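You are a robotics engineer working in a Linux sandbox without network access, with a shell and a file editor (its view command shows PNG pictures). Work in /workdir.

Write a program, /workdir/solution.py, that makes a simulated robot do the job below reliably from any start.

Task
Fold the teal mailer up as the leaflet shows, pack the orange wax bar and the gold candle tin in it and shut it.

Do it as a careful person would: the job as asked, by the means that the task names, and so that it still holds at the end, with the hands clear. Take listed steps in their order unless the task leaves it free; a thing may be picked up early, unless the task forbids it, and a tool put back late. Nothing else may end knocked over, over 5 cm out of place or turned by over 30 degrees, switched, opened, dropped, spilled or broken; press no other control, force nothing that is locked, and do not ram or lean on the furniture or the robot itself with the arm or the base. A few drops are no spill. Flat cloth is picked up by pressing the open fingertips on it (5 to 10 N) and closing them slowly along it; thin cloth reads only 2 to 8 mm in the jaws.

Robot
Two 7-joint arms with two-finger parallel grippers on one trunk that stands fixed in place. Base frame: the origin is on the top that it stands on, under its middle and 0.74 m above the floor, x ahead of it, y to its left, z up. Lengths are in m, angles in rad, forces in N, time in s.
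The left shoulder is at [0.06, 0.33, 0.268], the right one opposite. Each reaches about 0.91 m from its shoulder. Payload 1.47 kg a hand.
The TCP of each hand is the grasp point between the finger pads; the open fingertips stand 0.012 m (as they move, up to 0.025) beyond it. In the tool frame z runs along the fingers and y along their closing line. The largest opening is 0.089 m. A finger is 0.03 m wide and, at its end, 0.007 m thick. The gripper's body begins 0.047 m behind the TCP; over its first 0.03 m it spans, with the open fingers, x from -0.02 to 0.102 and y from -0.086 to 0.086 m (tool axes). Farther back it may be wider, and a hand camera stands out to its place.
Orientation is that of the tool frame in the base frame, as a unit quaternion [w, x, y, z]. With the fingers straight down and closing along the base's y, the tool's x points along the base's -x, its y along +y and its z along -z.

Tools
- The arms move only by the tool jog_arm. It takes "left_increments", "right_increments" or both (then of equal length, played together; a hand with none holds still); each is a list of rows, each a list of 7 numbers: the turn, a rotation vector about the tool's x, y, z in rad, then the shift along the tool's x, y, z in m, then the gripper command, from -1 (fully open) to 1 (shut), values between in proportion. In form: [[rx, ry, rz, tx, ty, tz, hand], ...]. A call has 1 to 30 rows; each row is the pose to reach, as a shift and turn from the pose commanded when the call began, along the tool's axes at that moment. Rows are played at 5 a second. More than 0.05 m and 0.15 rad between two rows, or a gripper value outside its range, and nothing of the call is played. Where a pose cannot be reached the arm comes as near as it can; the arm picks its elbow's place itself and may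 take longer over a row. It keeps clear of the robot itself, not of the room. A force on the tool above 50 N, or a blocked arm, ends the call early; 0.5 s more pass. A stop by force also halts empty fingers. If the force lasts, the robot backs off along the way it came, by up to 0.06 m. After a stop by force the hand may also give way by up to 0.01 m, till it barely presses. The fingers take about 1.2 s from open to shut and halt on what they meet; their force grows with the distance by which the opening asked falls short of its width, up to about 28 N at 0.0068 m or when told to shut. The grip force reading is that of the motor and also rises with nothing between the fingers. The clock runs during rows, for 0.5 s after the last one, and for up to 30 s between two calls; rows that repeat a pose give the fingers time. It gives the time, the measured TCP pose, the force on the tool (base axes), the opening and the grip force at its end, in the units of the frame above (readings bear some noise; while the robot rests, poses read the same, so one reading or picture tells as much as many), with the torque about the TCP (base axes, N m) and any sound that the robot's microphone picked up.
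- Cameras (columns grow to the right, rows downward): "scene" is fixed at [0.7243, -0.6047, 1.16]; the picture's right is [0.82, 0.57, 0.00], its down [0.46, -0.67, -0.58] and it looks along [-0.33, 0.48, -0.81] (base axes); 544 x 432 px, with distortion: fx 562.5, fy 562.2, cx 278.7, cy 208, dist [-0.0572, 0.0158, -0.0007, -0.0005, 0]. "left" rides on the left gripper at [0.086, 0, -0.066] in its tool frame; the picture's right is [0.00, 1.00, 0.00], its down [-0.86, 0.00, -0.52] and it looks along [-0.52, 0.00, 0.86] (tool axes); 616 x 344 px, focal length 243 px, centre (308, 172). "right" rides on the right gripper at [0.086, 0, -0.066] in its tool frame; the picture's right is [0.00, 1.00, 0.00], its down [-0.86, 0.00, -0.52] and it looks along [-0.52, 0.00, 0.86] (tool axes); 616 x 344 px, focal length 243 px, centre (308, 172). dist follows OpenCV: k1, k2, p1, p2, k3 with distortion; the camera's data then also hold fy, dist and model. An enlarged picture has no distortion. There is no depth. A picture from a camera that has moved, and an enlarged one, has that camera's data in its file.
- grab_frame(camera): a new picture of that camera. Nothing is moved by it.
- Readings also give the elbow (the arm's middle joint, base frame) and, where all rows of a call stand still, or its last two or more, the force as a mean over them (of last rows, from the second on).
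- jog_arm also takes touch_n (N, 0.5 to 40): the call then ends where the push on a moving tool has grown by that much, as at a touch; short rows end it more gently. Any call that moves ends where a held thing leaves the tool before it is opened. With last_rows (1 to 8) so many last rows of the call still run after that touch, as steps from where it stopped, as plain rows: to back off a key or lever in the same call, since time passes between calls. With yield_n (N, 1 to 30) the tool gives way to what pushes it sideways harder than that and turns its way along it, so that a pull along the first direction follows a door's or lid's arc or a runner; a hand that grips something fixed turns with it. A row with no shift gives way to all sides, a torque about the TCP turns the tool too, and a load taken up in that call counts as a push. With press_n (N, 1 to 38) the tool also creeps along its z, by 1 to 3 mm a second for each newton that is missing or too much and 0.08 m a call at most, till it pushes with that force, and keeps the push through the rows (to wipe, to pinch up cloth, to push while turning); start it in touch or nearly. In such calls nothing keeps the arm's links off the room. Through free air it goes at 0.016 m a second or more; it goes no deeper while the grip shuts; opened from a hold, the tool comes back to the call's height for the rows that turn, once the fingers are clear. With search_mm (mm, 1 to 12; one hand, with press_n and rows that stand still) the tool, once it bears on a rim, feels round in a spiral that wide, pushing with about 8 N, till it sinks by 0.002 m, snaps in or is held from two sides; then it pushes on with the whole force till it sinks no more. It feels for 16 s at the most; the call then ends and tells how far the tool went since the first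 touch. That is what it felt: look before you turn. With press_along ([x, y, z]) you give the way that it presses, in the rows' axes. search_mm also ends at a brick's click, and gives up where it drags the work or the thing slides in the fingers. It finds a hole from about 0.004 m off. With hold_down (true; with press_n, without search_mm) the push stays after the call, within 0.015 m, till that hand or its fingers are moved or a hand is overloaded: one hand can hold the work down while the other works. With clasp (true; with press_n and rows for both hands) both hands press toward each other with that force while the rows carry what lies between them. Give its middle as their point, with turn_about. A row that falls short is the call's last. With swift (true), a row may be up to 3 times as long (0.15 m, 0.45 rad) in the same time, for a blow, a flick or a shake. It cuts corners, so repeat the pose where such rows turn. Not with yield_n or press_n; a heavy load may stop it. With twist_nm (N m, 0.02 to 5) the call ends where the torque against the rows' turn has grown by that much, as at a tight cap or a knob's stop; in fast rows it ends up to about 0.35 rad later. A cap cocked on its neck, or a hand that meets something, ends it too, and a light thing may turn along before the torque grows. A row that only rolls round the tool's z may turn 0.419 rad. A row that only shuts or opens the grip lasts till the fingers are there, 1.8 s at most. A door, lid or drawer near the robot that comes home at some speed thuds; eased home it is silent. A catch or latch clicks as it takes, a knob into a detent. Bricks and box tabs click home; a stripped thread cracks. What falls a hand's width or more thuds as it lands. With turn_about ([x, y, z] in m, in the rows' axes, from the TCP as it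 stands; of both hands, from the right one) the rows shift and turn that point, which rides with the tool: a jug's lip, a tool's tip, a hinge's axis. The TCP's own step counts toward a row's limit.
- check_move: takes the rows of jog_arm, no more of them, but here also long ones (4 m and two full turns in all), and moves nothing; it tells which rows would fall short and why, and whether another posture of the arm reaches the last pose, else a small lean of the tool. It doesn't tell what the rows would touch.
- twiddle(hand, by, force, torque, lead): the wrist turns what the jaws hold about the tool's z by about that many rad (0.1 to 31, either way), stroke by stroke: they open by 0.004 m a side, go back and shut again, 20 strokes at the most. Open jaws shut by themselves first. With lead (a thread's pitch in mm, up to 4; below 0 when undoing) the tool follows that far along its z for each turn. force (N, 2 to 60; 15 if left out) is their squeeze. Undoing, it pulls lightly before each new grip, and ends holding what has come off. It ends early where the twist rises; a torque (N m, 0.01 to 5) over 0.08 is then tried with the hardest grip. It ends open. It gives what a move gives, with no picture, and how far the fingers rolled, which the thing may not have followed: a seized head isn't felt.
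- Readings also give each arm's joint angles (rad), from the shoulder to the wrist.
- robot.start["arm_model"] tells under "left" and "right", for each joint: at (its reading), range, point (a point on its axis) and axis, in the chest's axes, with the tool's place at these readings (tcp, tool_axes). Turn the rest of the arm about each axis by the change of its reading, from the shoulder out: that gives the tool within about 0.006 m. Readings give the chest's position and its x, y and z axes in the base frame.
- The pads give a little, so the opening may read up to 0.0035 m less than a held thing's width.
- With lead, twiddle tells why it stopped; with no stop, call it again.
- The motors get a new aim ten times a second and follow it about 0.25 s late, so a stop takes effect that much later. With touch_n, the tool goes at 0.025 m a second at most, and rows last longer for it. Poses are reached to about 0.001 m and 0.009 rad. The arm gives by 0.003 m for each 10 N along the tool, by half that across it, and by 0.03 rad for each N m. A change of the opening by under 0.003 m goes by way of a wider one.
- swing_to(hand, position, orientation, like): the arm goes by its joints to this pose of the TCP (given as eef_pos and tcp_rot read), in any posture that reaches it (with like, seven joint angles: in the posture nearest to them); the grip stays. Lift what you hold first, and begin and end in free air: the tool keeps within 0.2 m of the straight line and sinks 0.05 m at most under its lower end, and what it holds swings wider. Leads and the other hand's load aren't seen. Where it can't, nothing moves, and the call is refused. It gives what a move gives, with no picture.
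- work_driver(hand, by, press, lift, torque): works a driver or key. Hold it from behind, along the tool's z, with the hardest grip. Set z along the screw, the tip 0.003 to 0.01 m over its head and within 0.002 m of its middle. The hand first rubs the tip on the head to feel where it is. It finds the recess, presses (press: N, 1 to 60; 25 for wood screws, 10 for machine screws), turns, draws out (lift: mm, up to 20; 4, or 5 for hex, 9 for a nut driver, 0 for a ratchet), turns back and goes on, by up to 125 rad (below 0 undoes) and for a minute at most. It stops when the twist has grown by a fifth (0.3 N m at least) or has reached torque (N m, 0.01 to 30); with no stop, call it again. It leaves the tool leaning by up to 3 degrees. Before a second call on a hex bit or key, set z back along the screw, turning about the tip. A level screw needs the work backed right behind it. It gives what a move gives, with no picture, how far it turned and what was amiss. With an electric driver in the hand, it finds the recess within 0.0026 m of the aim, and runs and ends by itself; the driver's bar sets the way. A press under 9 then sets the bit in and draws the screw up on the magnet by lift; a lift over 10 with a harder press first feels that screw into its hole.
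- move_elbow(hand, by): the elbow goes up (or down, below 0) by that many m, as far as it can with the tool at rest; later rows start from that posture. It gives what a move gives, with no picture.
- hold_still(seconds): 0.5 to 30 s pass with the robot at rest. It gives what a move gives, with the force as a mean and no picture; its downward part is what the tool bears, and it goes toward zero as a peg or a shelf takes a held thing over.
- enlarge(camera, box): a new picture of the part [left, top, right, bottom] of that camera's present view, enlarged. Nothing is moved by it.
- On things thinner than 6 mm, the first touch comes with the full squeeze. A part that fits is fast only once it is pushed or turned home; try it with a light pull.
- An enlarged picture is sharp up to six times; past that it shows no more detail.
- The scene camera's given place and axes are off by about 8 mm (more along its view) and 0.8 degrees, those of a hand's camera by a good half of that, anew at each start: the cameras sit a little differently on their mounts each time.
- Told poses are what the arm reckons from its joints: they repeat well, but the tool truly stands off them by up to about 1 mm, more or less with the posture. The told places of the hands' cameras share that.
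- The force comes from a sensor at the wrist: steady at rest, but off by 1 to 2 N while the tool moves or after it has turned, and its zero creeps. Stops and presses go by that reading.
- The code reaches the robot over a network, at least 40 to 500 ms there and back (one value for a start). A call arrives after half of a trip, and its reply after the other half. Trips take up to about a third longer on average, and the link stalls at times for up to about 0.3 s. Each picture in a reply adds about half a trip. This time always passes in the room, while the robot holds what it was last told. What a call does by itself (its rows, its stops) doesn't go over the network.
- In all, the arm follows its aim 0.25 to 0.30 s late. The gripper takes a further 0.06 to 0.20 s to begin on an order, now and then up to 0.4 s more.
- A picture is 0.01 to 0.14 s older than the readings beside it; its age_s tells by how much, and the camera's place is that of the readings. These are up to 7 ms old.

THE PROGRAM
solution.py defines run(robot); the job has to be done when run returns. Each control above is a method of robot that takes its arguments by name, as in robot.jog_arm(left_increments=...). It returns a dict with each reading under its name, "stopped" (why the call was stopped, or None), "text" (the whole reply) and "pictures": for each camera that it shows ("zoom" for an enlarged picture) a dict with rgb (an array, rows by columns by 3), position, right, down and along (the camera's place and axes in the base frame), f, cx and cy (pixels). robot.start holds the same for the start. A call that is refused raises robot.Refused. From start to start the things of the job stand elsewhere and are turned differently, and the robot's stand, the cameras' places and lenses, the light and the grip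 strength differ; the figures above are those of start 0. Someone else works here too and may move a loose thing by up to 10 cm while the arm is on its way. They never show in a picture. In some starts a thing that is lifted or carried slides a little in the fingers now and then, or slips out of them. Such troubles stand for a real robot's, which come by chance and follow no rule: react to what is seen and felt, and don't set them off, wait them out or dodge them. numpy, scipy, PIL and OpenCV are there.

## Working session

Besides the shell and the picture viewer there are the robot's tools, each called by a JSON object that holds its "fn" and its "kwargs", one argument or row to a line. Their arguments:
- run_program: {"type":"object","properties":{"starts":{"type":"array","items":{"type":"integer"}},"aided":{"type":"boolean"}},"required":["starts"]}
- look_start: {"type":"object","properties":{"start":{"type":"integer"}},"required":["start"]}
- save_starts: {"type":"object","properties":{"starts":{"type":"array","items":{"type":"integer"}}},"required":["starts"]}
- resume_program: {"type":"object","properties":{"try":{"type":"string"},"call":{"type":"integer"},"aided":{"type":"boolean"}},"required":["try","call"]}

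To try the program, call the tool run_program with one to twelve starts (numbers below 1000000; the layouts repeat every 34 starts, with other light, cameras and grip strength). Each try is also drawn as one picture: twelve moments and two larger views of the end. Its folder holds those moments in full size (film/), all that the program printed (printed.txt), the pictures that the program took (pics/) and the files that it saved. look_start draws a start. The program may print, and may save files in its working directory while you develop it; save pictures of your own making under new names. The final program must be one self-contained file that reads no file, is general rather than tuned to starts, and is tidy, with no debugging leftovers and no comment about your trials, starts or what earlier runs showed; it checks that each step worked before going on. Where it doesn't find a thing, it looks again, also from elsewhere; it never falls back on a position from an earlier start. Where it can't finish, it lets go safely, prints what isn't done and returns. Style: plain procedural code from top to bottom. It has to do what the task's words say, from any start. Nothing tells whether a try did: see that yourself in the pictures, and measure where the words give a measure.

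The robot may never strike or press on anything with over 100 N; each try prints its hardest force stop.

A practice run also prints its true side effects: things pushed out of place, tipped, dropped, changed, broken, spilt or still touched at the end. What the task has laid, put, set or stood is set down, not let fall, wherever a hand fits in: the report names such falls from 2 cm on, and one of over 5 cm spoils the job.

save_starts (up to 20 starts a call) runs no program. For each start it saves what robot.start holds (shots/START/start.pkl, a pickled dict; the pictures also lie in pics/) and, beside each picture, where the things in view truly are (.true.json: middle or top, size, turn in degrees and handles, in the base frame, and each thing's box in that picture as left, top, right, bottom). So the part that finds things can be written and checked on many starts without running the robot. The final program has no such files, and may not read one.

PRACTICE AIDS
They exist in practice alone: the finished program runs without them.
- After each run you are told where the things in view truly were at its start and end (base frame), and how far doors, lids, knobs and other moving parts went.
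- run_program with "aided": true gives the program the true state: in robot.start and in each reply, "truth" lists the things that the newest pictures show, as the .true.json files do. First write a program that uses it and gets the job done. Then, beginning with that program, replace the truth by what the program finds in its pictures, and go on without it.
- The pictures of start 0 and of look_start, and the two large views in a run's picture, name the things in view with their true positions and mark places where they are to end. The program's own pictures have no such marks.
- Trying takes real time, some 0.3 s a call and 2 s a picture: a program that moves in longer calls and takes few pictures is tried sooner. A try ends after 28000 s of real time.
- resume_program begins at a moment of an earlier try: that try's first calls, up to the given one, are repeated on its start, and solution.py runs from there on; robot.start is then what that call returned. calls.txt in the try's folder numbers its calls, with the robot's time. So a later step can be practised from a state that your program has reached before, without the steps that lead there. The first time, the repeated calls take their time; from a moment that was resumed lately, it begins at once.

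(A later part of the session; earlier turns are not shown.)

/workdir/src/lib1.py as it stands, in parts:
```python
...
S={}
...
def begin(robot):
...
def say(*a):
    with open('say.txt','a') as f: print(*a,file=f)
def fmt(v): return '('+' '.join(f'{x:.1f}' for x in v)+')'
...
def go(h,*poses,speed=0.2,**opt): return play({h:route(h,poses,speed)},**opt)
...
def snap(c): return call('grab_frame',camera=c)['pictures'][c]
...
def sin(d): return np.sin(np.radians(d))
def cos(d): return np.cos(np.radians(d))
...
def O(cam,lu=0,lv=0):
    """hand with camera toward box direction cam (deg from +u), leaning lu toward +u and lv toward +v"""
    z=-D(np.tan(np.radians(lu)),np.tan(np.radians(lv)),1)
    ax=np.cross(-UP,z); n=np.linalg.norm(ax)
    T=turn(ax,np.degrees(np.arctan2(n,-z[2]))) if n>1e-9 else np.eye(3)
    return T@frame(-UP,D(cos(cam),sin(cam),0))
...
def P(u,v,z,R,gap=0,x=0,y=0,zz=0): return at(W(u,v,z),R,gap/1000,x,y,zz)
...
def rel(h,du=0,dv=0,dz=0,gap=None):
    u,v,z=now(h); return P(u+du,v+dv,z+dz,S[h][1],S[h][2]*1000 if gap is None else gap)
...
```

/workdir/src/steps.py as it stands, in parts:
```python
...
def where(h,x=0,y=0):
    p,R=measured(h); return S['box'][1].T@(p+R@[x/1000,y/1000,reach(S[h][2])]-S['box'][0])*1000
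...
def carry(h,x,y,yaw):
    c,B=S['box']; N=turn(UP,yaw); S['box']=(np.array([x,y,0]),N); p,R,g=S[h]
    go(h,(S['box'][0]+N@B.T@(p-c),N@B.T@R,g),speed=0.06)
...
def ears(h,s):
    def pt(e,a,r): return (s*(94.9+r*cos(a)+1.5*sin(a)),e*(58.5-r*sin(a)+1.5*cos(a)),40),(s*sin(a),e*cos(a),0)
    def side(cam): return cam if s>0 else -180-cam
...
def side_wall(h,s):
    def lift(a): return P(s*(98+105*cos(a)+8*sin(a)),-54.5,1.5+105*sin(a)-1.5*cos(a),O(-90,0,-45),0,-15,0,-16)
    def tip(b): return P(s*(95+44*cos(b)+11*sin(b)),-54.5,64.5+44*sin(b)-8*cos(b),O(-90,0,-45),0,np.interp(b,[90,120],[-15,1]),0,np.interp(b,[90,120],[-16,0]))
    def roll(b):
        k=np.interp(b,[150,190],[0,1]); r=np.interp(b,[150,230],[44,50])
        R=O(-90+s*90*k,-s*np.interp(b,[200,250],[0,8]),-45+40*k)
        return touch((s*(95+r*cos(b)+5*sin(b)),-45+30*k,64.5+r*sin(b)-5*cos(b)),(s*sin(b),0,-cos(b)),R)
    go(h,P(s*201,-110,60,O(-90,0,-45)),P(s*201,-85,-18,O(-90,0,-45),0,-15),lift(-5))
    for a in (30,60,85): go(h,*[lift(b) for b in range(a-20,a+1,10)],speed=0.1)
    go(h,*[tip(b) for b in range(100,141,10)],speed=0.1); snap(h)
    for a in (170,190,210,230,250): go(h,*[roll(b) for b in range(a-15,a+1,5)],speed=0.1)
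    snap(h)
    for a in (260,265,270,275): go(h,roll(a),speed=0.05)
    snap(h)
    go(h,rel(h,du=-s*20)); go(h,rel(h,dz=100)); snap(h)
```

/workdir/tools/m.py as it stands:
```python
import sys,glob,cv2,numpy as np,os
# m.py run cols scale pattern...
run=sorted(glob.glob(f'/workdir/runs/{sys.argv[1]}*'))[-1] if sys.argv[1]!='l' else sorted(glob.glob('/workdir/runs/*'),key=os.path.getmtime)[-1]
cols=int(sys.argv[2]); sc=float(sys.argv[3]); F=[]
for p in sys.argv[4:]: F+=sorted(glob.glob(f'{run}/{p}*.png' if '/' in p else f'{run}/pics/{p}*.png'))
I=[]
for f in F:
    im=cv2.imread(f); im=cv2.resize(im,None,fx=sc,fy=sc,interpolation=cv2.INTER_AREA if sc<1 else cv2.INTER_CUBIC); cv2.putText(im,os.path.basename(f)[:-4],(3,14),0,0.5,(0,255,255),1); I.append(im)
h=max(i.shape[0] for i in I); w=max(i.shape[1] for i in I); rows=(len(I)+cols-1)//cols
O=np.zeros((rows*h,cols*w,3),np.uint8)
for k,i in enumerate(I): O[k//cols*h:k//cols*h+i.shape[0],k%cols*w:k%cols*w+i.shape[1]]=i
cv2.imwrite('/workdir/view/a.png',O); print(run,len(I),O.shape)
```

{"fn": "resume_program", "kwargs": {
  "try": "032_start5",
  "call": 79,
  "aided": true
}}

```text
start 5: the program ran to its end; ended at 197 s after 15 calls; force stops 0; side effects: post box front is still touched; picture: runs/033_start5/film.png
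truly, at the start (base frame, m): teal mailer middle [0.247, -0.039, 0.002], turned 86.0 degrees; orange wax bar middle [0.118, 0.197, 0.009], turned -126.0 degrees; teal mailer inside top [0.243, -0.039, 0.003], turned 86.0 degrees; gold candle tin middle [0.239, 0.288, 0.01], turned 115.0 degrees; teal mailer front wall middle [0.335, -0.045, 0.002], turned to 0.0 degrees (shut 90.0, open 0.0); teal mailer left front ear middle [0.326, -0.165, 0.002], turned to -0.0 degrees (shut 90.0, open 0.0); teal mailer right front ear middle [0.342, 0.075, 0.002], turned to -0.0 degrees (shut 90.0, open 0.0); teal mailer left outer wall middle [0.239, -0.169, 0.002], turned to 0.0 degrees (shut 90.0, open 0.0); teal mailer left wall top middle [0.236, -0.204, 0.002], turned to 0.0 degrees (shut 90.0, open 0.0); teal mailer right outer wall middle [0.256, 0.09, 0.002], turned to -0.0 degrees (shut 90.0, open 0.0); teal mailer left inner wall middle [0.234, -0.238, 0.002], turned to 0.0 degrees (shut 90.0, open 0.0); teal mailer right wall top middle [0.258, 0.125, 0.002], turned to 0.0 degrees (shut 90.0, open 0.0); teal mailer back wall middle [0.159, -0.034, 0.002], turned to -0.0 degrees (shut 90.0, open 0.0); teal mailer right inner wall middle [0.26, 0.159, 0.002], turned to 0.0 degrees (shut 90.0, open 0.0); teal mailer left back ear middle [0.153, -0.153, 0.002], turned to 0.0 degrees (shut 90.0, open 0.0); teal mailer right back ear middle [0.169, 0.086, 0.002], turned to 0.0 degrees (shut 90.0, open 0.0)
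truly, at the end (base frame, m): teal mailer middle [0.367, -0.15, 0.002], turned 90.0 degrees; orange wax bar middle [0.118, 0.197, 0.009], turned -126.0 degrees; teal mailer inside top [0.363, -0.15, 0.003], turned 90.0 degrees; gold candle tin middle [0.239, 0.288, 0.01], turned 115.0 degrees; teal mailer front wall middle [0.424, -0.15, 0.033], turned to 89.9 degrees (shut 90.0, open 0.0); teal mailer left front ear middle [0.43, -0.269, 0.032], turned to -13.2 degrees (shut 90.0, open 0.0); teal mailer right wall top middle [0.367, -0.054, 0.065], turned to 78.2 degrees (shut 90.0, open 0.0); teal mailer lid middle [0.304, -0.15, 0.119], turned to 4.3 degrees (shut 90.0, open 0.0); teal mailer right lid wing middle [0.305, -0.039, 0.12], turned to 1.3 degrees (shut 90.0, open 0.0); teal mailer left outer wall middle [0.367, -0.28, 0.002], turned to 0.6 degrees (shut 90.0, open 0.0); teal mailer right inner wall middle [0.367, -0.058, 0.035], turned to 101.1 degrees (shut 90.0, open 0.0); teal mailer tuck flap middle [0.304, -0.15, 0.202], turned to 0.8 degrees (shut 90.0, open 0.0); teal mailer right front ear middle [0.399, -0.054, 0.032], turned to 89.5 degrees (shut 90.0, open 0.0); teal mailer right outer wall middle [0.367, -0.051, 0.033], turned to 89.7 degrees (shut 90.0, open 0.0); teal mailer right back ear middle [0.333, -0.055, 0.034], turned to 89.5 degrees (shut 90.0, open 0.0); teal mailer back wall middle [0.308, -0.15, 0.033], turned to 85.1 degrees (shut 90.0, open 0.0)
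truly, parts that move: teal mailer front wall turns from 90 (shut) to 0 (open) degrees: 0 at the start, 0 to 90.4 on the way, 89.9 at the end; teal mailer left front ear turns from 90 (shut) to 0 (open) degrees: -0 at the start, -13.2 to -0 on the way, -13.2 at the end; teal mailer right front ear turns from 90 (shut) to 0 (open) degrees: -0 at the start, -0 to 90 on the way, 89.5 at the end; teal mailer left outer wall turns from 90 (shut) to 0 (open) degrees: 0 at the start, 0 to 0.6 on the way, 0.6 at the end; teal mailer left wall top turns from 90 (shut) to 0 (open) degrees: 0 at the start, 0 to 0 on the way, 0 at the end; teal mailer right outer wall turns from 90 (shut) to 0 (open) degrees: -0 at the start, -0 to 90.4 on the way, 89.7 at the end; teal mailer left inner wall turns from 90 (shut) to 0 (open) degrees: 0 at the start, 0 to 0 on the way, 0 at the end; teal mailer right wall top turns from 90 (shut) to 0 (open) degrees: 0 at the start, 0 to 95.2 on the way, 78.2 at the end
```

```bash
cd /workdir && tools/s 260
```

```text
/workdir/runs/033_start5
02:13:37
80 185.9  l e(-1.2 -1.1 3.3) Fl(2.3 2.5 6.2) Fr(1.3 -1.8 -0.3) | F=90 B=85 rfe=90 rbe=89 ro=89 rt=95 ri=64 lid=4 M368,-150,2 90 t1  
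81 186.8  l e(-3.3 -0.6 2.3) Fl(-2.8 1.2 2.3) Fr(4.5 -1.3 -0.7) | F=90 B=85 rfe=90 rbe=89 ro=89 rt=95 ri=65 lid=4 M368,-148,2 90  
82 187.7  l e(-3.7 -0.5 2.0) Fl(-4.7 0.9 0.0) Fr(6.9 -0.9 -0.8) | F=90 B=85 rfe=90 rbe=89 ro=89 rt=95 ri=67 lid=4 M367,-147,2 90  
83 188.6  l e(-5.4 0.4 1.9) Fl(-8.1 0.4 -0.8) Fr(10.2 0.0 -0.8) | F=90 B=85 rfe=90 rbe=89 ro=89 rt=95 ri=67 lid=4 M367,-145,3 90 t1  
84 189.5  l e(-5.8 0.4 2.4) Fl(-8.2 0.1 -0.4) Fr(11.0 0.1 -0.7) | F=90 B=85 rfe=89 rbe=89 ro=89 rt=87 ri=78 lid=4 M367,-145,2 90  
85 190.4  l e(-6.7 0.6 2.7) Fl(-9.3 -0.0 -0.4) Fr(11.5 0.5 -0.5) | F=90 B=85 rfe=89 rbe=89 ro=89 rt=82 ri=86 lid=4 M367,-144,2 90  
86 191.3  l e(-7.8 0.5 2.5) Fl(-10.5 0.1 -0.2) Fr(12.6 0.0 0.0) | F=90 B=85 rfe=90 rbe=89 ro=89 rt=77 ri=93 lid=4 M367,-144,2 90  
87 192.3  l e(-7.5 0.2 2.6) Fl(-10.9 -0.0 0.3) Fr(12.6 -0.3 -0.7) | F=90 B=85 rfe=90 rbe=90 ro=90 rt=71 ri=104 lid=4 M367,-144,2 90  
88 193.2  l e(-7.5 0.4 2.5) Fl(-10.3 0.5 0.1) Fr(12.5 0.1 -0.4) | F=90 B=85 rfe=90 rbe=90 ro=90 rt=71 ri=109 lid=4 M367,-144,2 90  
89 194.1  l e(-9.7 0.5 2.9) r(-19.2 -8.4 -5.4) Fl(-13.1 -0.3 -0.8) Fr(15.3 0.2 -0.7) | F=90 B=85 rfe=90 rbe=90 ro=90 rt=72 ri=108 lid=4 M366,-142,3 90 t1  
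92 195.7  l e(-1.0 -0.2 -0.5) Fl(-0.5 0.5 -0.5) Fr(2.3 -0.9 -0.8) | F=90 B=85 rfe=90 rbe=90 ro=90 rt=78 ri=102 lid=4 M367,-150,2 90  
93 197.0  l e(-0.4 0.3 0.4) Fl(0.2 0.6 -1.1) Fr(2.8 -0.8 -0.8) | F=90 B=85 rfe=90 rbe=90 ro=90 rt=78 ri=101 lid=4 M367,-150,2 90  
```

```bash
cd /workdir && python - <<'E'
import json,glob
K=set()
for f in glob.glob('runs/03*/log.jsonl'):
    for d in map(json.loads,open(f)): K|=set(d['r'])
print([k for k in K if not k.startswith(('left_','right_'))])
E
cat > src/e17.py <<'E'
def run(robot):
    begin(robot)
    S['show']='F B rfe rbe ro rt ri lid rw'; h='left'
    go(h,P(85,-5,75,O(0,0,-5)))
    for z in (67,65,63,61):
        r=go(h,P(85,-5,z,O(0,0,-5)),speed=0.03)
    go(h,rel(h,dz=30))
    go(h,P(100,-40,120,O(-90,0,-10)),P(95,-10,90,O(-170,5,-10))); snap(h)
E
tools/b e17 033 93
```

```text
['truth', 'time_s', "right joints allow a turn about the tool's z of", 'chest axes', 'stopped', 'chest position', "left joints allow a turn about the tool's z of", 'taken', 'stopped in row 2 (left hand)', '4.04 times; it has an f, cx and cy of its own', 'stopped in row 5 (left hand)', 'text']
```

{"fn": "resume_program", "kwargs": {
  "try": "033_start5",
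  "call": 93,
  "aided": true
}}

```text
start 5: the program ran to its end; ended at 210 s after 8 calls; force stops 0; side effects: post box front is still touched; picture: runs/034_start5/film.png
truly, at the start (base frame, m): teal mailer middle [0.247, -0.039, 0.002], turned 86.0 degrees; orange wax bar middle [0.118, 0.197, 0.009], turned -126.0 degrees; teal mailer inside top [0.243, -0.039, 0.003], turned 86.0 degrees; gold candle tin middle [0.239, 0.288, 0.01], turned 115.0 degrees; teal mailer front wall middle [0.335, -0.045, 0.002], turned to 0.0 degrees (shut 90.0, open 0.0); teal mailer left front ear middle [0.326, -0.165, 0.002], turned to -0.0 degrees (shut 90.0, open 0.0); teal mailer right front ear middle [0.342, 0.075, 0.002], turned to -0.0 degrees (shut 90.0, open 0.0); teal mailer left outer wall middle [0.239, -0.169, 0.002], turned to 0.0 degrees (shut 90.0, open 0.0); teal mailer left wall top middle [0.236, -0.204, 0.002], turned to 0.0 degrees (shut 90.0, open 0.0); teal mailer right outer wall middle [0.256, 0.09, 0.002], turned to -0.0 degrees (shut 90.0, open 0.0); teal mailer left inner wall middle [0.234, -0.238, 0.002], turned to 0.0 degrees (shut 90.0, open 0.0); teal mailer right wall top middle [0.258, 0.125, 0.002], turned to 0.0 degrees (shut 90.0, open 0.0); teal mailer back wall middle [0.159, -0.034, 0.002], turned to -0.0 degrees (shut 90.0, open 0.0); teal mailer right inner wall middle [0.26, 0.159, 0.002], turned to 0.0 degrees (shut 90.0, open 0.0); teal mailer left back ear middle [0.153, -0.153, 0.002], turned to 0.0 degrees (shut 90.0, open 0.0); teal mailer right back ear middle [0.169, 0.086, 0.002], turned to 0.0 degrees (shut 90.0, open 0.0)
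truly, at the end (base frame, m): teal mailer middle [0.367, -0.15, 0.002], turned 90.0 degrees; orange wax bar middle [0.118, 0.197, 0.009], turned -126.0 degrees; teal mailer inside top [0.363, -0.15, 0.003], turned 90.0 degrees; teal mailer right wall top middle [0.367, -0.054, 0.065], turned to 83.7 degrees (shut 90.0, open 0.0); teal mailer front wall middle [0.424, -0.15, 0.033], turned to 89.9 degrees (shut 90.0, open 0.0); teal mailer left front ear middle [0.43, -0.269, 0.032], turned to -13.1 degrees (shut 90.0, open 0.0); teal mailer right lid wing middle [0.305, -0.039, 0.12], turned to 1.2 degrees (shut 90.0, open 0.0); teal mailer right inner wall middle [0.367, -0.058, 0.034], turned to 95.6 degrees (shut 90.0, open 0.0); teal mailer right outer wall middle [0.367, -0.051, 0.033], turned to 89.6 degrees (shut 90.0, open 0.0); teal mailer right front ear middle [0.399, -0.054, 0.032], turned to 89.5 degrees (shut 90.0, open 0.0); teal mailer right back ear middle [0.333, -0.055, 0.034], turned to 89.5 degrees (shut 90.0, open 0.0); teal mailer left outer wall middle [0.367, -0.28, 0.002], turned to 0.6 degrees (shut 90.0, open 0.0); teal mailer lid middle [0.305, -0.15, 0.119], turned to 4.3 degrees (shut 90.0, open 0.0); teal mailer back wall middle [0.308, -0.15, 0.033], turned to 85.1 degrees (shut 90.0, open 0.0); teal mailer left wall top middle [0.367, -0.314, 0.002], turned to 0.0 degrees (shut 90.0, open 0.0); teal mailer left back ear middle [0.302, -0.269, 0.031], turned to -13.4 degrees (shut 90.0, open 0.0)
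truly, parts that move: teal mailer front wall turns from 90 (shut) to 0 (open) degrees: 0 at the start, 0 to 90.4 on the way, 89.9 at the end; teal mailer left front ear turns from 90 (shut) to 0 (open) degrees: -0 at the start, -13.2 to -0 on the way, -13.1 at the end; teal mailer right front ear turns from 90 (shut) to 0 (open) degrees: -0 at the start, -0 to 90 on the way, 89.5 at the end; teal mailer left outer wall turns from 90 (shut) to 0 (open) degrees: 0 at the start, 0 to 0.6 on the way, 0.6 at the end; teal mailer left wall top turns from 90 (shut) to 0 (open) degrees: 0 at the start, 0 to 0 on the way, 0 at the end; teal mailer right outer wall turns from 90 (shut) to 0 (open) degrees: -0 at the start, -0 to 90.4 on the way, 89.6 at the end; teal mailer left inner wall turns from 90 (shut) to 0 (open) degrees: 0 at the start, 0 to 0 on the way, 0 at the end; teal mailer right wall top turns from 90 (shut) to 0 (open) degrees: 0 at the start, 0 to 95.2 on the way, 83.7 at the end
```

```bash
cd /workdir && tools/s 360;  python tools/m.py l 1 1.5 '*left'
```

```text
/workdir/runs/034_start5
02:15:47
94 198.1  l e(-1.0 0.2 0.5) Fl(-0.2 0.8 -0.4) Fr(2.5 -0.7 -0.4) | F=90 B=85 rfe=90 rbe=90 ro=90 rt=78 ri=101 lid=4 M367,-150,2 90  
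95 200.0  l e(-0.3 0.3 0.3) Fl(-0.6 0.3 0.7) Fr(2.8 -0.9 -0.5) | F=90 B=85 rfe=90 rbe=90 ro=90 rt=80 ri=99 lid=4 M367,-150,2 90  ['click, click']
96 200.9  l e(-0.8 0.5 2.0) Fl(0.3 0.3 3.7) Fr(2.7 -0.7 -0.6) | F=90 B=85 rfe=90 rbe=90 ro=90 rt=80 ri=99 lid=4 M367,-150,2 90  
97 201.8  l e(-1.0 0.3 3.6) Fl(1.2 2.2 7.9) Fr(2.5 -0.8 -0.7) | F=90 B=85 rfe=90 rbe=90 ro=90 rt=80 ri=99 lid=4 M367,-150,2 90  
98 202.8  l e(-1.2 0.3 5.2) Fl(1.5 2.2 10.9) Fr(2.4 -0.8 -0.5) | F=90 B=85 rfe=90 rbe=90 ro=90 rt=83 ri=96 lid=4 M367,-150,2 90  
99 203.8  l e(-0.4 1.1 -0.3) Fl(-0.1 0.8 -1.1) Fr(2.2 -1.2 -0.4) | F=90 B=85 rfe=90 rbe=90 ro=90 rt=84 ri=96 lid=4 M367,-150,2 90  
100 209.3  l e(0.3 0.7 -0.2) Fl(0.1 0.8 -0.7) Fr(2.3 -0.6 -0.6) | F=90 B=85 rfe=90 rbe=90 ro=90 rt=84 ri=96 lid=4 M367,-150,2 90  
/workdir/runs/034_start5 1 (516, 924, 3)
```

View /workdir/view/a.png

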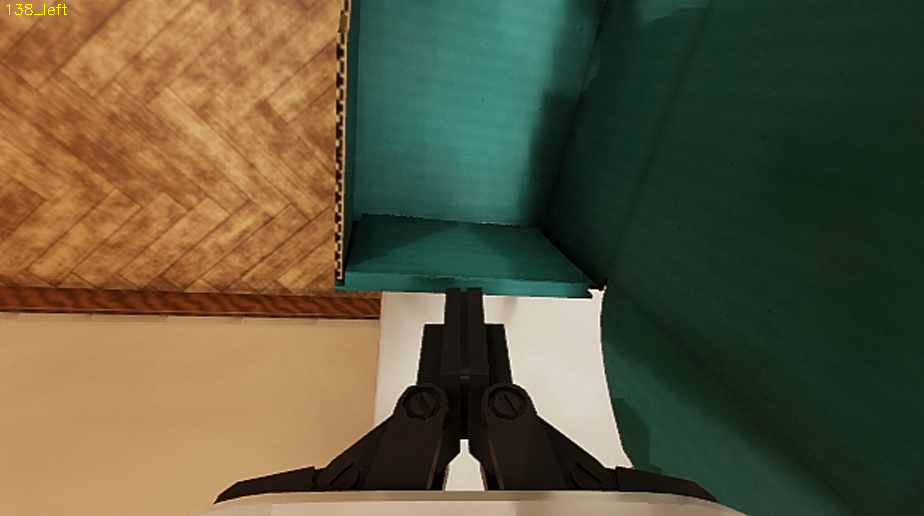

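```bash
cd /workdir && python - <<'E'
s=open('src/steps.py').read()
i=s.index("    for a in (30,60,85): go(h,*[lift")
s=s[:i]+'''    go(h,*[lift(b) for b in range(5,86,10)],*[tip(b) for b in range(100,141,10)],speed=0.1)
    go(h,*[roll(b) for b in range(150,241,10)],speed=0.1)
    R=O(90-90*s,-s*8,-5)
    go(h,P(s*72,-15,21,R,0,15),P(s*102,-15,25,R,0,15),speed=0.03)
    R=O(90-90*s,0,-5)
    go(h,P(s*60,-15,24,R),P(s*60,-10,80,R),P(s*85,0,80,R))
    go(h,P(s*85,0,60,R),speed=0.03)
    go(h,P(s*85,-20,120,R))
def hold(h,s):
    R=O(90+90*s,-s*15); u=-50*s
    go(h,P(u-s*8,-70,120,R,36),P(u,-59,85,R,36),P(u,-59,28,R,36))
    go(h,P(u,-56.5,28,R,36),P(u,-56.5,28,R,0))
def release(h):
    go(h,rel(h,gap=30)); go(h,rel(h,dz=60),rel(h,dv=-20,dz=100))
'''
s=s.replace("e*(58.5-r*sin(a)+1.5*cos(a)),40)","e*(58.5-r*sin(a)+1.5*cos(a)),30 if e<0 else 22)")
open('src/steps.py','w').write(s)
E
cat > src/e17.py <<'E'
def run(robot):
    begin(robot)
    S['show']='F B lfe lbe lo lt li lid lw'
    go('left',P(150,-70,160,O(0,10)))
    carry('right',0.34,-0.05,90); release('right')
    go('right',P(-170,-90,140,O(-180,-12,-12)))
    hold('left',-1); carry('left',0.367,-0.05,90)
    S['joints']='right'
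    ears('right',-1)
    go('right',P(-180,-110,120,O(-90,0,-20)))
    side_wall('right',-1)
    carry('left',0.32,-0.05,90); release('left'); snap('left'); snap('right')
E
tools/b e17 034 99; python tools/dry.py 034 99
```

```text
1 l (0.2 0.1 0.5 2.1 0.1 0.8 2.2) J6min 0.84 step 0.13 
2 r (0.2 0.1 0.3 2.6 0.5 0.4 1.6) J6min 0.40 step 0.03 
3 r (0.2 0.1 0.3 2.6 0.5 0.4 1.6) J6min 0.40 step 0.00 
4 r (0.2 -0.1 0.3 2.5 0.4 0.7 1.8) J6min 0.40 step 0.10 
5 r (0.1 -0.1 0.1 2.3 0.3 1.1 1.6) J6min 0.73 step 0.10 
6 l (0.2 0.3 0.5 2.4 0.2 0.4 2.0) J6min 0.35 step 0.12 
7 l (0.2 0.2 0.5 2.4 0.2 0.3 2.0) J6min 0.35 step 0.01 
8 l (0.2 0.3 0.4 2.3 0.2 0.4 2.0) J6min 0.35 step 0.03 
9 r (0.1 0.3 0.2 2.2 0.3 0.8 1.6) J6min 0.80 step 0.09 
10 r (0.1 0.2 0.3 2.4 0.4 0.7 0.8) J6min 0.71 step 0.10 
12 r (0.1 -0.0 0.2 2.4 0.3 0.9 1.6) J6min 0.71 step 0.10 
13 r (0.2 -0.3 0.0 3.0 1.3 0.7 0.6) J6min 0.67 step 0.20 LIMIT [4]
14 r (0.4 0.2 0.1 2.3 0.3 1.0 0.4) J6min 0.67 step 0.08 LIMIT [4]
16 r (0.2 0.0 -0.0 2.5 0.5 1.1 0.6) J6min 0.90 step 0.08 
17 r (0.2 0.3 -0.0 1.9 0.1 1.3 0.2) J6min 1.05 step 0.09 
18 r (0.2 0.8 -0.0 1.8 0.1 1.4 0.1) J6min 1.29 step 0.14 
19 r (0.3 0.6 0.1 1.6 0.2 1.7 0.3) J6min 1.41 step 0.04 
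20 r (0.7 0.2 -0.1 2.4 -0.0 0.7 2.2) J6min 0.73 step 0.14 
21 r (0.7 0.1 -0.1 2.4 -0.1 0.7 2.2) J6min 0.71 step 0.02 
22 r (0.6 -0.1 -0.1 2.5 0.1 0.8 2.1) J6min 0.62 step 0.10 
23 r (0.6 -0.0 -0.1 2.5 0.1 0.7 2.1) J6min 0.72 step 0.02 
24 r (0.6 -0.1 -0.1 2.4 0.0 0.9 2.1) J6min 0.72 step 0.10 
25 l (0.3 0.2 0.5 2.5 0.3 0.3 2.0) J6min 0.32 step 0.04 
26 l (0.3 0.2 0.5 2.5 0.3 0.3 2.0) J6min 0.32 step 0.00 
27 l (0.2 -0.0 0.5 2.3 0.3 0.7 2.0) J6min 0.33 step 0.10 
```

```bash
cd /workdir && sed -i "s/    ears('right',-1)/    ears('right',-1)\n    if ang('B')<83: upright('right',-1)/" src/e17.py && tools/b e17 034 99
```

```text
(no output)
```

{"fn": "resume_program", "kwargs": {
  "try": "034_start5",
  "call": 99,
  "aided": true
}}

```text
start 5: the program ran to its end; ended at 273 s after 29 calls; force stops 0; side effects: none; picture: runs/035_start5/film.png
truly, at the start (base frame, m): teal mailer middle [0.247, -0.039, 0.002], turned 86.0 degrees; orange wax bar middle [0.118, 0.197, 0.009], turned -126.0 degrees; teal mailer inside top [0.243, -0.039, 0.003], turned 86.0 degrees; gold candle tin middle [0.239, 0.288, 0.01], turned 115.0 degrees; teal mailer front wall middle [0.335, -0.045, 0.002], turned to 0.0 degrees (shut 90.0, open 0.0); teal mailer left front ear middle [0.326, -0.165, 0.002], turned to -0.0 degrees (shut 90.0, open 0.0); teal mailer right front ear middle [0.342, 0.075, 0.002], turned to -0.0 degrees (shut 90.0, open 0.0); teal mailer left outer wall middle [0.239, -0.169, 0.002], turned to 0.0 degrees (shut 90.0, open 0.0); teal mailer left wall top middle [0.236, -0.204, 0.002], turned to 0.0 degrees (shut 90.0, open 0.0); teal mailer right outer wall middle [0.256, 0.09, 0.002], turned to -0.0 degrees (shut 90.0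, open 0.0); teal mailer left inner wall middle [0.234, -0.238, 0.002], turned to 0.0 degrees (shut 90.0, open 0.0); teal mailer right wall top middle [0.258, 0.125, 0.002], turned to 0.0 degrees (shut 90.0, open 0.0); teal mailer back wall middle [0.159, -0.034, 0.002], turned to -0.0 degrees (shut 90.0, open 0.0); teal mailer right inner wall middle [0.26, 0.159, 0.002], turned to 0.0 degrees (shut 90.0, open 0.0); teal mailer left back ear middle [0.153, -0.153, 0.002], turned to 0.0 degrees (shut 90.0, open 0.0); teal mailer right back ear middle [0.169, 0.086, 0.002], turned to 0.0 degrees (shut 90.0, open 0.0)
truly, at the end (base frame, m): teal mailer middle [0.32, -0.05, 0.002], turned 90.0 degrees; orange wax bar middle [0.118, 0.197, 0.009], turned -126.0 degrees; teal mailer inside top [0.316, -0.05, 0.003], turned 90.0 degrees; gold candle tin middle [0.239, 0.288, 0.01], turned 115.0 degrees; teal mailer left inner wall middle [0.319, -0.167, 0.07], turned to 49.1 degrees (shut 90.0, open 0.0); teal mailer left front ear middle [0.351, -0.146, 0.032], turned to 89.3 degrees (shut 90.0, open 0.0); teal mailer right wall top middle [0.32, 0.045, 0.065], turned to 83.7 degrees (shut 90.0, open 0.0); teal mailer left wall top middle [0.319, -0.193, 0.049], turned to 52.5 degrees (shut 90.0, open 0.0); teal mailer front wall middle [0.376, -0.05, 0.033], turned to 90.2 degrees (shut 90.0, open 0.0); teal mailer left lid wing middle [0.258, -0.161, 0.12], turned to 0.0 degrees (shut 90.0, open 0.0); teal mailer left outer wall middle [0.319, -0.171, 0.024], turned to 44.2 degrees (shut 90.0, open 0.0); teal mailer right inner wall middle [0.32, 0.041, 0.034], turned to 95.6 degrees (shut 90.0, open 0.0); teal mailer right outer wall middle [0.32, 0.048, 0.033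], turned to 89.6 degrees (shut 90.0, open 0.0); teal mailer right lid wing middle [0.259, 0.06, 0.12], turned to 1.2 degrees (shut 90.0, open 0.0); teal mailer left back ear middle [0.285, -0.148, 0.033], turned to 83.6 degrees (shut 90.0, open 0.0); teal mailer lid middle [0.258, -0.05, 0.119], turned to 4.2 degrees (shut 90.0, open 0.0)
truly, parts that move: teal mailer front wall turns from 90 (shut) to 0 (open) degrees: 0 at the start, 0 to 90.2 on the way, 90.2 at the end; teal mailer left front ear turns from 90 (shut) to 0 (open) degrees: -0 at the start, -13.2 to 168.4 on the way, 89.3 at the end; teal mailer right front ear turns from 90 (shut) to 0 (open) degrees: -0 at the start, -0 to 90 on the way, 89.5 at the end; teal mailer left outer wall turns from 90 (shut) to 0 (open) degrees: 0 at the start, 0 to 90.4 on the way, 44.2 at the end; teal mailer left wall top turns from 90 (shut) to 0 (open) degrees: 0 at the start, 0 to 96.4 on the way, 52.5 at the end; teal mailer right outer wall turns from 90 (shut) to 0 (open) degrees: -0 at the start, -0 to 90.4 on the way, 89.6 at the end; teal mailer left inner wall turns from 90 (shut) to 0 (open) degrees: 0 at the start, 0 to 97.4 on the way, 49.1 at the end; teal mailer right wall top turns from 90 (shut) to 0 (open) degrees: 0 at the start, 0 to 83.7 on the way, 83.7 at the end
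```

```bash
cd /workdir && tools/s 240;  python tools/m.py l 2 1 '*left' '*right'
```

```text
/workdir/runs/035_start5
02:20:23
100 205.1  l e(-0.4 1.2 0.0) Fl(-0.3 0.6 -1.3) Fr(2.2 -0.5 -0.9) | F=90 B=85 lfe=-13 lbe=-13 lid=4 M367,-150,2 90  
101 207.7  r e(-0.2 0.9 -0.3) g2.9 Fl(-0.1 0.8 -1.1) Fr(2.4 -1.2 -0.4) | F=90 B=85 lfe=-13 lbe=-13 lid=4 M339,-49,2 90  
102 209.0  r e(-0.5 0.5 0.6) Fl(0.2 1.0 -1.0) Fr(2.4 -0.9 -0.4) | F=90 B=85 lfe=-13 lbe=-13 lid=4 M340,-49,2 90  
103 210.5  r e(-1.6 1.1 0.0) Fl(0.2 0.9 -0.9) Fr(2.1 -0.8 -0.4) | F=90 B=85 lfe=-13 lbe=-13 lid=4 M340,-49,2 90  
104 212.0  r e(-1.6 0.4 -0.4) Fl(-0.2 1.1 -0.8) Fr(2.1 -1.1 -0.8) | F=90 B=85? lfe=-13 lbe=-13? lid=4 M340,-49,2 90  
105 213.7  l e(-0.6 0.6 -0.6) Fl(-0.1 0.7 -0.7) Fr(2.2 -0.7 -0.4) | F=90 B=85 lfe=-13 lbe=-13? lid=4 M340,-49,2 90  
106 215.4  l e(-0.2 0.4 -0.5) g2.9 Fl(-0.4 1.2 0.0) Fr(2.2 -0.7 -0.6) | F=90 B=85 lfe=-13 lbe=-13? lid=4 M340,-49,2 90  
107 216.7  l e(-0.8 0.3 -0.4) g2.9 Fl(-0.4 0.8 -0.5) Fr(2.1 -0.9 -0.6) | F=90 B=85 lfe=-13 lbe=-13? lid=4 M367,-50,2 90  
108 218.4  r e(-0.7 0.8 0.3) Fl(0.2 1.1 -0.7) Fr(2.4 -0.9 -0.3) (0.1 0.3 0.1 2.2 0.3 0.8 1.6) | F=90 B=85 lfe=-13 lbe=-13? lid=4 M367,-49,2 90  
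109 222.9  r e(-0.6 1.6 0.2) Fl(0.5 -0.8 -0.9) Fr(2.1 0.4 -0.5) (0.1 0.2 0.3 2.4 0.4 0.7 0.8) | F=90 B=85 lfe=165 lbe=-13 lid=4? M368,-50,2 90  
110 227.6 wait F=90 B=85 lfe=168 lbe=-13 lid=4? M367,-50,2 90
111 230.3  r e(-0.5 0.9 -0.1) Fl(-0.4 0.9 -0.6) Fr(1.9 -0.8 -0.6) (0.1 0.0 0.2 2.4 0.3 0.9 1.6) | F=90 B=85 lfe=98 lbe=-13 lid=4? M367,-49,2 90  
112 233.1  r e(-0.4 0.8 -0.2) Fl(-0.0 0.9 -0.5) Fr(1.8 -0.7 -0.1) (0.1 -0.3 0.1 3.0 1.3 0.7 0.6) | F=90 B=85 lfe=98 lbe=-13 lid=4? M367,-49,2 90  
113 239.4  r e(-0.2 0.8 -0.1) Fl(1.0 1.5 -0.9) Fr(1.5 -2.0 -0.3) (0.3 0.2 0.2 2.3 0.2 1.0 0.4) | F=90 B=85 lfe=98 lbe=145 lid=4 M366,-49,2 89  
114 244.1 wait F=90 B=85 lfe=98 lbe=145 lid=4 M366,-49,2 89
115 247.6  r e(-1.0 1.2 -0.3) Fl(0.2 1.1 -0.6) Fr(2.5 -0.6 -0.9) (0.1 0.0 0.1 2.5 0.5 1.0 0.6) | F=90 B=85 lfe=86 lbe=84 lid=4? M367,-49,2 90  
116 249.7  r e(-0.6 0.6 -0.9) Fl(-0.2 1.1 -0.5) Fr(2.6 -1.2 -1.0) (0.1 0.3 0.1 1.9 0.0 1.3 0.2) | F=90 B=85 lfe=86 lbe=84 lid=4 M367,-49,2 90  
117 252.2  r e(-0.4 1.3 -1.3) Fl(-0.2 0.8 -0.8) Fr(1.7 -1.0 -0.6) (0.1 0.8 0.1 1.8 0.1 1.4 0.1) | F=90 B=85 lfe=86 lbe=84? lid=4 M367,-49,2 90  
118 255.9  r e(-1.3 0.2 0.8) Fl(1.8 1.9 -0.8) Fr(-0.4 -1.4 0.1) (0.2 0.6 0.2 1.6 0.2 1.7 0.4) | F=90 B=85 lfe=90 lbe=90 lo=90 lt=28 li=13 lid=4? M366,-49,2 90  
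119 261.1  r e(0.0 0.9 0.2) Fl(-1.1 1.6 -0.8) Fr(4.3 -1.5 1.3) (0.6 0.2 0.1 2.4 -0.1 0.7 2.2) | F=90 B=85 lfe=90 lbe=90 lo=90 lt=96 li=52 lid=4 M366,-50,2 90  
120 263.4  r e(7.2 -0.6 3.0) r(20.7 -7.0 6.7) Fl(-14.7 2.4 -1.7) Fr(16.9 -2.6 0.8) (0.5 0.1 0.0 2.4 -0.1 0.7 2.2) | F=90 B=85 lfe=90 lbe=89 lo=89 lt=74 li=97 lid=4? M366,-60,3 91 t1  
121 265.1  r e(-0.8 1.7 -0.5) Fl(-0.5 0.8 -1.0) Fr(2.8 -0.9 0.1) (0.5 -0.1 0.1 2.5 0.1 0.8 2.1) | F=90 B=85? lfe=89 lbe=84 lo=45 lt=57 li=54 lid=4 M367,-51,2 90  
122 266.6  r e(2.2 -0.1 8.3) Fl(-0.0 0.4 -1.4) Fr(5.9 6.0 17.9) (0.5 -0.1 0.1 2.5 0.1 0.7 2.0) | F=90 B=85? lfe=89 lbe=90 lo=46 lt=54 li=67 lid=4 M367,-51,2 90  
123 267.7  r e(-1.2 0.4 0.1) Fl(-0.2 1.2 -1.0) Fr(2.7 -1.1 -0.3) (0.5 -0.1 0.1 2.4 0.1 0.9 2.0) | F=90 B=85? lfe=89 lbe=84 lo=44 lt=53 li=49 lid=4 M367,-51,2 90  
124 269.2  l e(0.1 0.8 -0.4) g2.9 Fl(-0.4 1.3 -0.5) Fr(2.4 -1.1 -0.7) (0.5 -0.1 0.1 2.4 0.1 0.9 2.0) | F=90 B=86 lfe=89 lbe=84? lo=44 lt=52 li=49 lid=4? M320,-50,2 90  
125 270.5  l e(0.1 0.8 -1.0) Fl(-0.4 1.3 -0.8) Fr(2.5 -1.1 -0.7) (0.5 -0.1 0.1 2.4 0.1 0.9 2.0) | F=90 B=86 lfe=89 lbe=84? lo=44 lt=52 li=49 lid=4? M320,-50,2 90  
126 272.1  l e(-0.2 1.1 0.2) Fl(-0.0 1.1 -0.9) Fr(2.3 -1.0 -0.8) (0.5 -0.1 0.1 2.4 0.1 0.9 2.0) | F=90 B=86? lfe=89 lbe=84 lo=44 lt=52 li=49 lid=4 M320,-50,2 90  
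/workdir/runs/035_start5 2 (344, 1232, 3)
```

View /workdir/view/a.png

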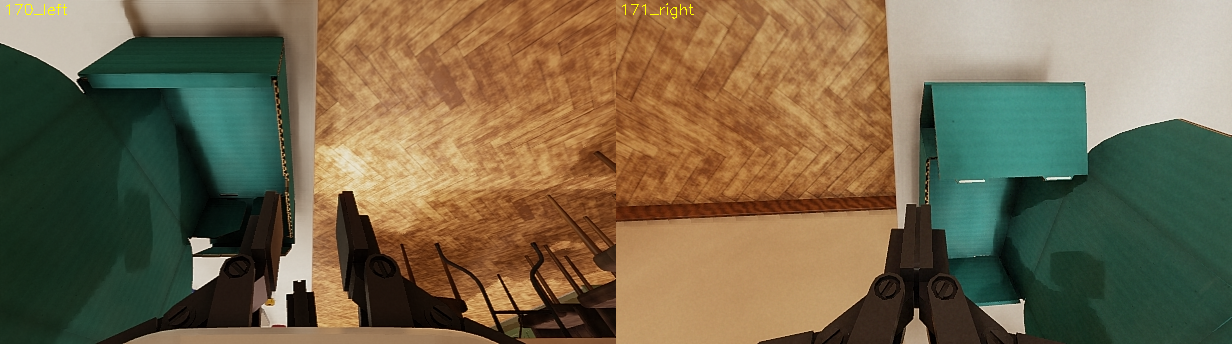

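```bash
cd /workdir && cat > src/e17.py <<'E'
def run(robot):
    begin(robot)
    S['show']='F B lfe lbe lo lt li lid lw'; h='right'; s=-1
    for i in range(5):
        say(fmt(where(h,15)),fmt(where('left')))
        r=go(h,rel(h,du=-4,dz=0.5),speed=0.03)
        if np.linalg.norm(r[h+'_force'])>24: break
    say(fmt(where(h,15)),fmt(where('left')))
    R=O(90-90*s,0,-5)
    go(h,P(s*60,-15,24,R),speed=0.06); go(h,P(s*60,-10,80,R),P(s*85,0,80,R))
    go(h,P(s*85,0,60,R),speed=0.03)
    go(h,P(s*85,-20,120,R))
    carry('left',0.32,-0.05,90); release('left')
E
tools/b e17 035 120
```

```text
(no output)
```

{"fn": "resume_program", "kwargs": {
  "try": "035_start5",
  "call": 120,
  "aided": true
}}

```text
start 5: the program ran to its end; ended at 277 s after 11 calls; force stops 0; side effects: none; picture: runs/036_start5/film.png
truly, at the start (base frame, m): teal mailer middle [0.247, -0.039, 0.002], turned 86.0 degrees; orange wax bar middle [0.118, 0.197, 0.009], turned -126.0 degrees; teal mailer inside top [0.243, -0.039, 0.003], turned 86.0 degrees; gold candle tin middle [0.239, 0.288, 0.01], turned 115.0 degrees; teal mailer front wall middle [0.335, -0.045, 0.002], turned to 0.0 degrees (shut 90.0, open 0.0); teal mailer left front ear middle [0.326, -0.165, 0.002], turned to -0.0 degrees (shut 90.0, open 0.0); teal mailer right front ear middle [0.342, 0.075, 0.002], turned to -0.0 degrees (shut 90.0, open 0.0); teal mailer left outer wall middle [0.239, -0.169, 0.002], turned to 0.0 degrees (shut 90.0, open 0.0); teal mailer left wall top middle [0.236, -0.204, 0.002], turned to 0.0 degrees (shut 90.0, open 0.0); teal mailer right outer wall middle [0.256, 0.09, 0.002], turned to -0.0 degrees (shut 90.0, open 0.0); teal mailer left inner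 wall middle [0.234, -0.238, 0.002], turned to 0.0 degrees (shut 90.0, open 0.0); teal mailer right wall top middle [0.258, 0.125, 0.002], turned to 0.0 degrees (shut 90.0, open 0.0); teal mailer back wall middle [0.159, -0.034, 0.002], turned to -0.0 degrees (shut 90.0, open 0.0); teal mailer right inner wall middle [0.26, 0.159, 0.002], turned to 0.0 degrees (shut 90.0, open 0.0); teal mailer left back ear middle [0.153, -0.153, 0.002], turned to 0.0 degrees (shut 90.0, open 0.0); teal mailer right back ear middle [0.169, 0.086, 0.002], turned to 0.0 degrees (shut 90.0, open 0.0)
truly, at the end (base frame, m): teal mailer middle [0.32, -0.051, 0.002], turned 90.0 degrees; orange wax bar middle [0.118, 0.197, 0.009], turned -126.0 degrees; teal mailer inside top [0.316, -0.051, 0.003], turned 90.0 degrees; gold candle tin middle [0.239, 0.288, 0.01], turned 115.0 degrees; teal mailer left wall top middle [0.32, -0.146, 0.065], turned to 85.6 degrees (shut 90.0, open 0.0); teal mailer right wall top middle [0.32, 0.044, 0.065], turned to 83.7 degrees (shut 90.0, open 0.0); teal mailer left inner wall middle [0.32, -0.143, 0.034], turned to 93.7 degrees (shut 90.0, open 0.0); teal mailer left outer wall middle [0.32, -0.15, 0.033], turned to 89.6 degrees (shut 90.0, open 0.0); teal mailer front wall middle [0.376, -0.051, 0.033], turned to 90.0 degrees (shut 90.0, open 0.0); teal mailer left lid wing middle [0.258, -0.161, 0.12], turned to 0.0 degrees (shut 90.0, open 0.0); teal mailer right inner wall middle [0.32, 0.04, 0.034], turned to 95.6 degrees (shut 90.0, open 0.0); teal mailer right outer wall middle [0.32, 0.047, 0.033], turned to 89.6 degrees (shut 90.0, open 0.0); teal mailer right lid wing middle [0.258, 0.059, 0.12], turned to 1.2 degrees (shut 90.0, open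 0.0); teal mailer lid middle [0.258, -0.051, 0.119], turned to 4.2 degrees (shut 90.0, open 0.0); teal mailer tuck flap middle [0.258, -0.051, 0.202], turned to 0.8 degrees (shut 90.0, open 0.0); teal mailer right back ear middle [0.286, 0.044, 0.034], turned to 89.5 degrees (shut 90.0, open 0.0)
truly, parts that move: teal mailer front wall turns from 90 (shut) to 0 (open) degrees: 0 at the start, 0 to 90.2 on the way, 90 at the end; teal mailer left front ear turns from 90 (shut) to 0 (open) degrees: -0 at the start, -13.1 to 168.4 on the way, 89.5 at the end; teal mailer right front ear turns from 90 (shut) to 0 (open) degrees: -0 at the start, -0 to 89.5 on the way, 89.5 at the end; teal mailer left outer wall turns from 90 (shut) to 0 (open) degrees: 0 at the start, 0 to 90.4 on the way, 89.6 at the end; teal mailer left wall top turns from 90 (shut) to 0 (open) degrees: 0 at the start, 0 to 96.4 on the way, 85.6 at the end; teal mailer right outer wall turns from 90 (shut) to 0 (open) degrees: -0 at the start, -0 to 89.6 on the way, 89.6 at the end; teal mailer left inner wall turns from 90 (shut) to 0 (open) degrees: 0 at the start, 0 to 109.5 on the way, 93.7 at the end; teal mailer right wall top turns from 90 (shut) to 0 (open) degrees: 0 at the start, 0 to 83.7 on the way, 83.7 at the end
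```

```bash
cd /workdir && tools/s 240
```

```text
/workdir/runs/036_start5
02:24:26
(-94.5 -15.9 28.0) (41.4 -54.1 29.2)
121 264.3  r e(6.8 -1.0 2.8) r(20.6 -7.0 5.3) Fl(-14.3 2.6 -2.1) Fr(16.6 -2.2 1.4) | F=90 B=85 lfe=90 lbe=90 lo=90 lt=69 li=110 M366,-59,2 91 t1  
(-98.8 -16.2 28.0) (42.0 -54.1 29.0)
122 265.2  r e(7.9 -1.2 2.7) r(24.9 -8.4 6.6) Fl(-16.8 1.9 -2.2) Fr(19.5 -2.2 0.8) | F=90 B=85 lfe=90 lbe=90 lo=90 lt=71 li=109 M366,-61,3 91 t1  
(-101.6 -16.5 28.3) (40.7 -54.3 29.3)
123 266.1  r e(10.0 -1.3 3.4) r(27.9 -11.0 9.5) Fl(-19.3 1.9 -2.4) Fr(22.2 -2.3 0.8) | F=90 B=85 lfe=90 lbe=90 lo=90 lt=72 li=108 M366,-63,3 91 t1  
(-103.4 -16.7 29.4) (38.8 -54.1 29.9)
124 267.0  r e(11.2 -1.8 3.8) r(30.8 -10.8 12.2) Fl(-22.7 2.4 -2.9) Fr(25.9 -2.6 0.4) | F=90 B=85 lfe=90 lbe=90 lo=90 lt=72 li=108 M366,-66,4 91 t1  
(-106.2 -17.3 30.3) (36.7 -53.5 30.1)
125 268.5  r e(-1.0 0.5 -0.5) Fl(-0.1 0.6 -0.4) Fr(2.2 -1.0 -1.0) | F=90 B=85 lfe=90 lbe=90 lo=90 lt=77 li=102 M367,-51,2 90  
126 269.8  r e(-1.0 1.1 0.1) Fl(-0.3 0.9 -0.2) Fr(2.1 -1.1 -0.6) | F=90 B=85? lfe=90 lbe=90 lo=90 lt=77 li=102 lid=4 M366,-51,2 90  
127 271.4  r e(0.7 0.4 6.0) Fl(-0.2 1.0 -0.6) Fr(2.3 3.7 13.9) | F=90 B=85? lfe=90 lbe=90 lo=90 lt=86 li=94 lid=4 M367,-51,2 90  ['click, click']
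128 272.5  r e(-1.8 0.8 -0.1) Fl(-0.3 1.1 -0.5) Fr(2.4 -1.5 -0.5) | F=90 B=85? lfe=90 lbe=90 lo=90 lt=86 li=94 lid=4 M367,-51,2 90  
129 274.0  l e(-0.3 0.4 -0.3) g2.9 Fl(-0.5 0.7 -0.5) Fr(2.8 -1.2 -0.7) | F=90 B=85 lfe=90 lbe=90? lo=90 lt=86 li=94 lid=4? M320,-51,2 90  
130 275.3  l e(-0.4 0.4 -0.7) Fl(-0.5 1.1 -0.6) Fr(2.9 -1.3 -0.7) | F=90 B=85 lfe=90 lbe=90? lo=90 lt=86 li=94 lid=4? M320,-51,2 90  
131 276.8  l e(-0.2 1.3 -0.1) Fl(-0.4 1.6 -0.8) Fr(3.0 -1.0 -0.9) | F=90 B=85? lfe=90 lbe=90 lo=90 lt=86 li=94 lid=4 M320,-51,2 90  
```

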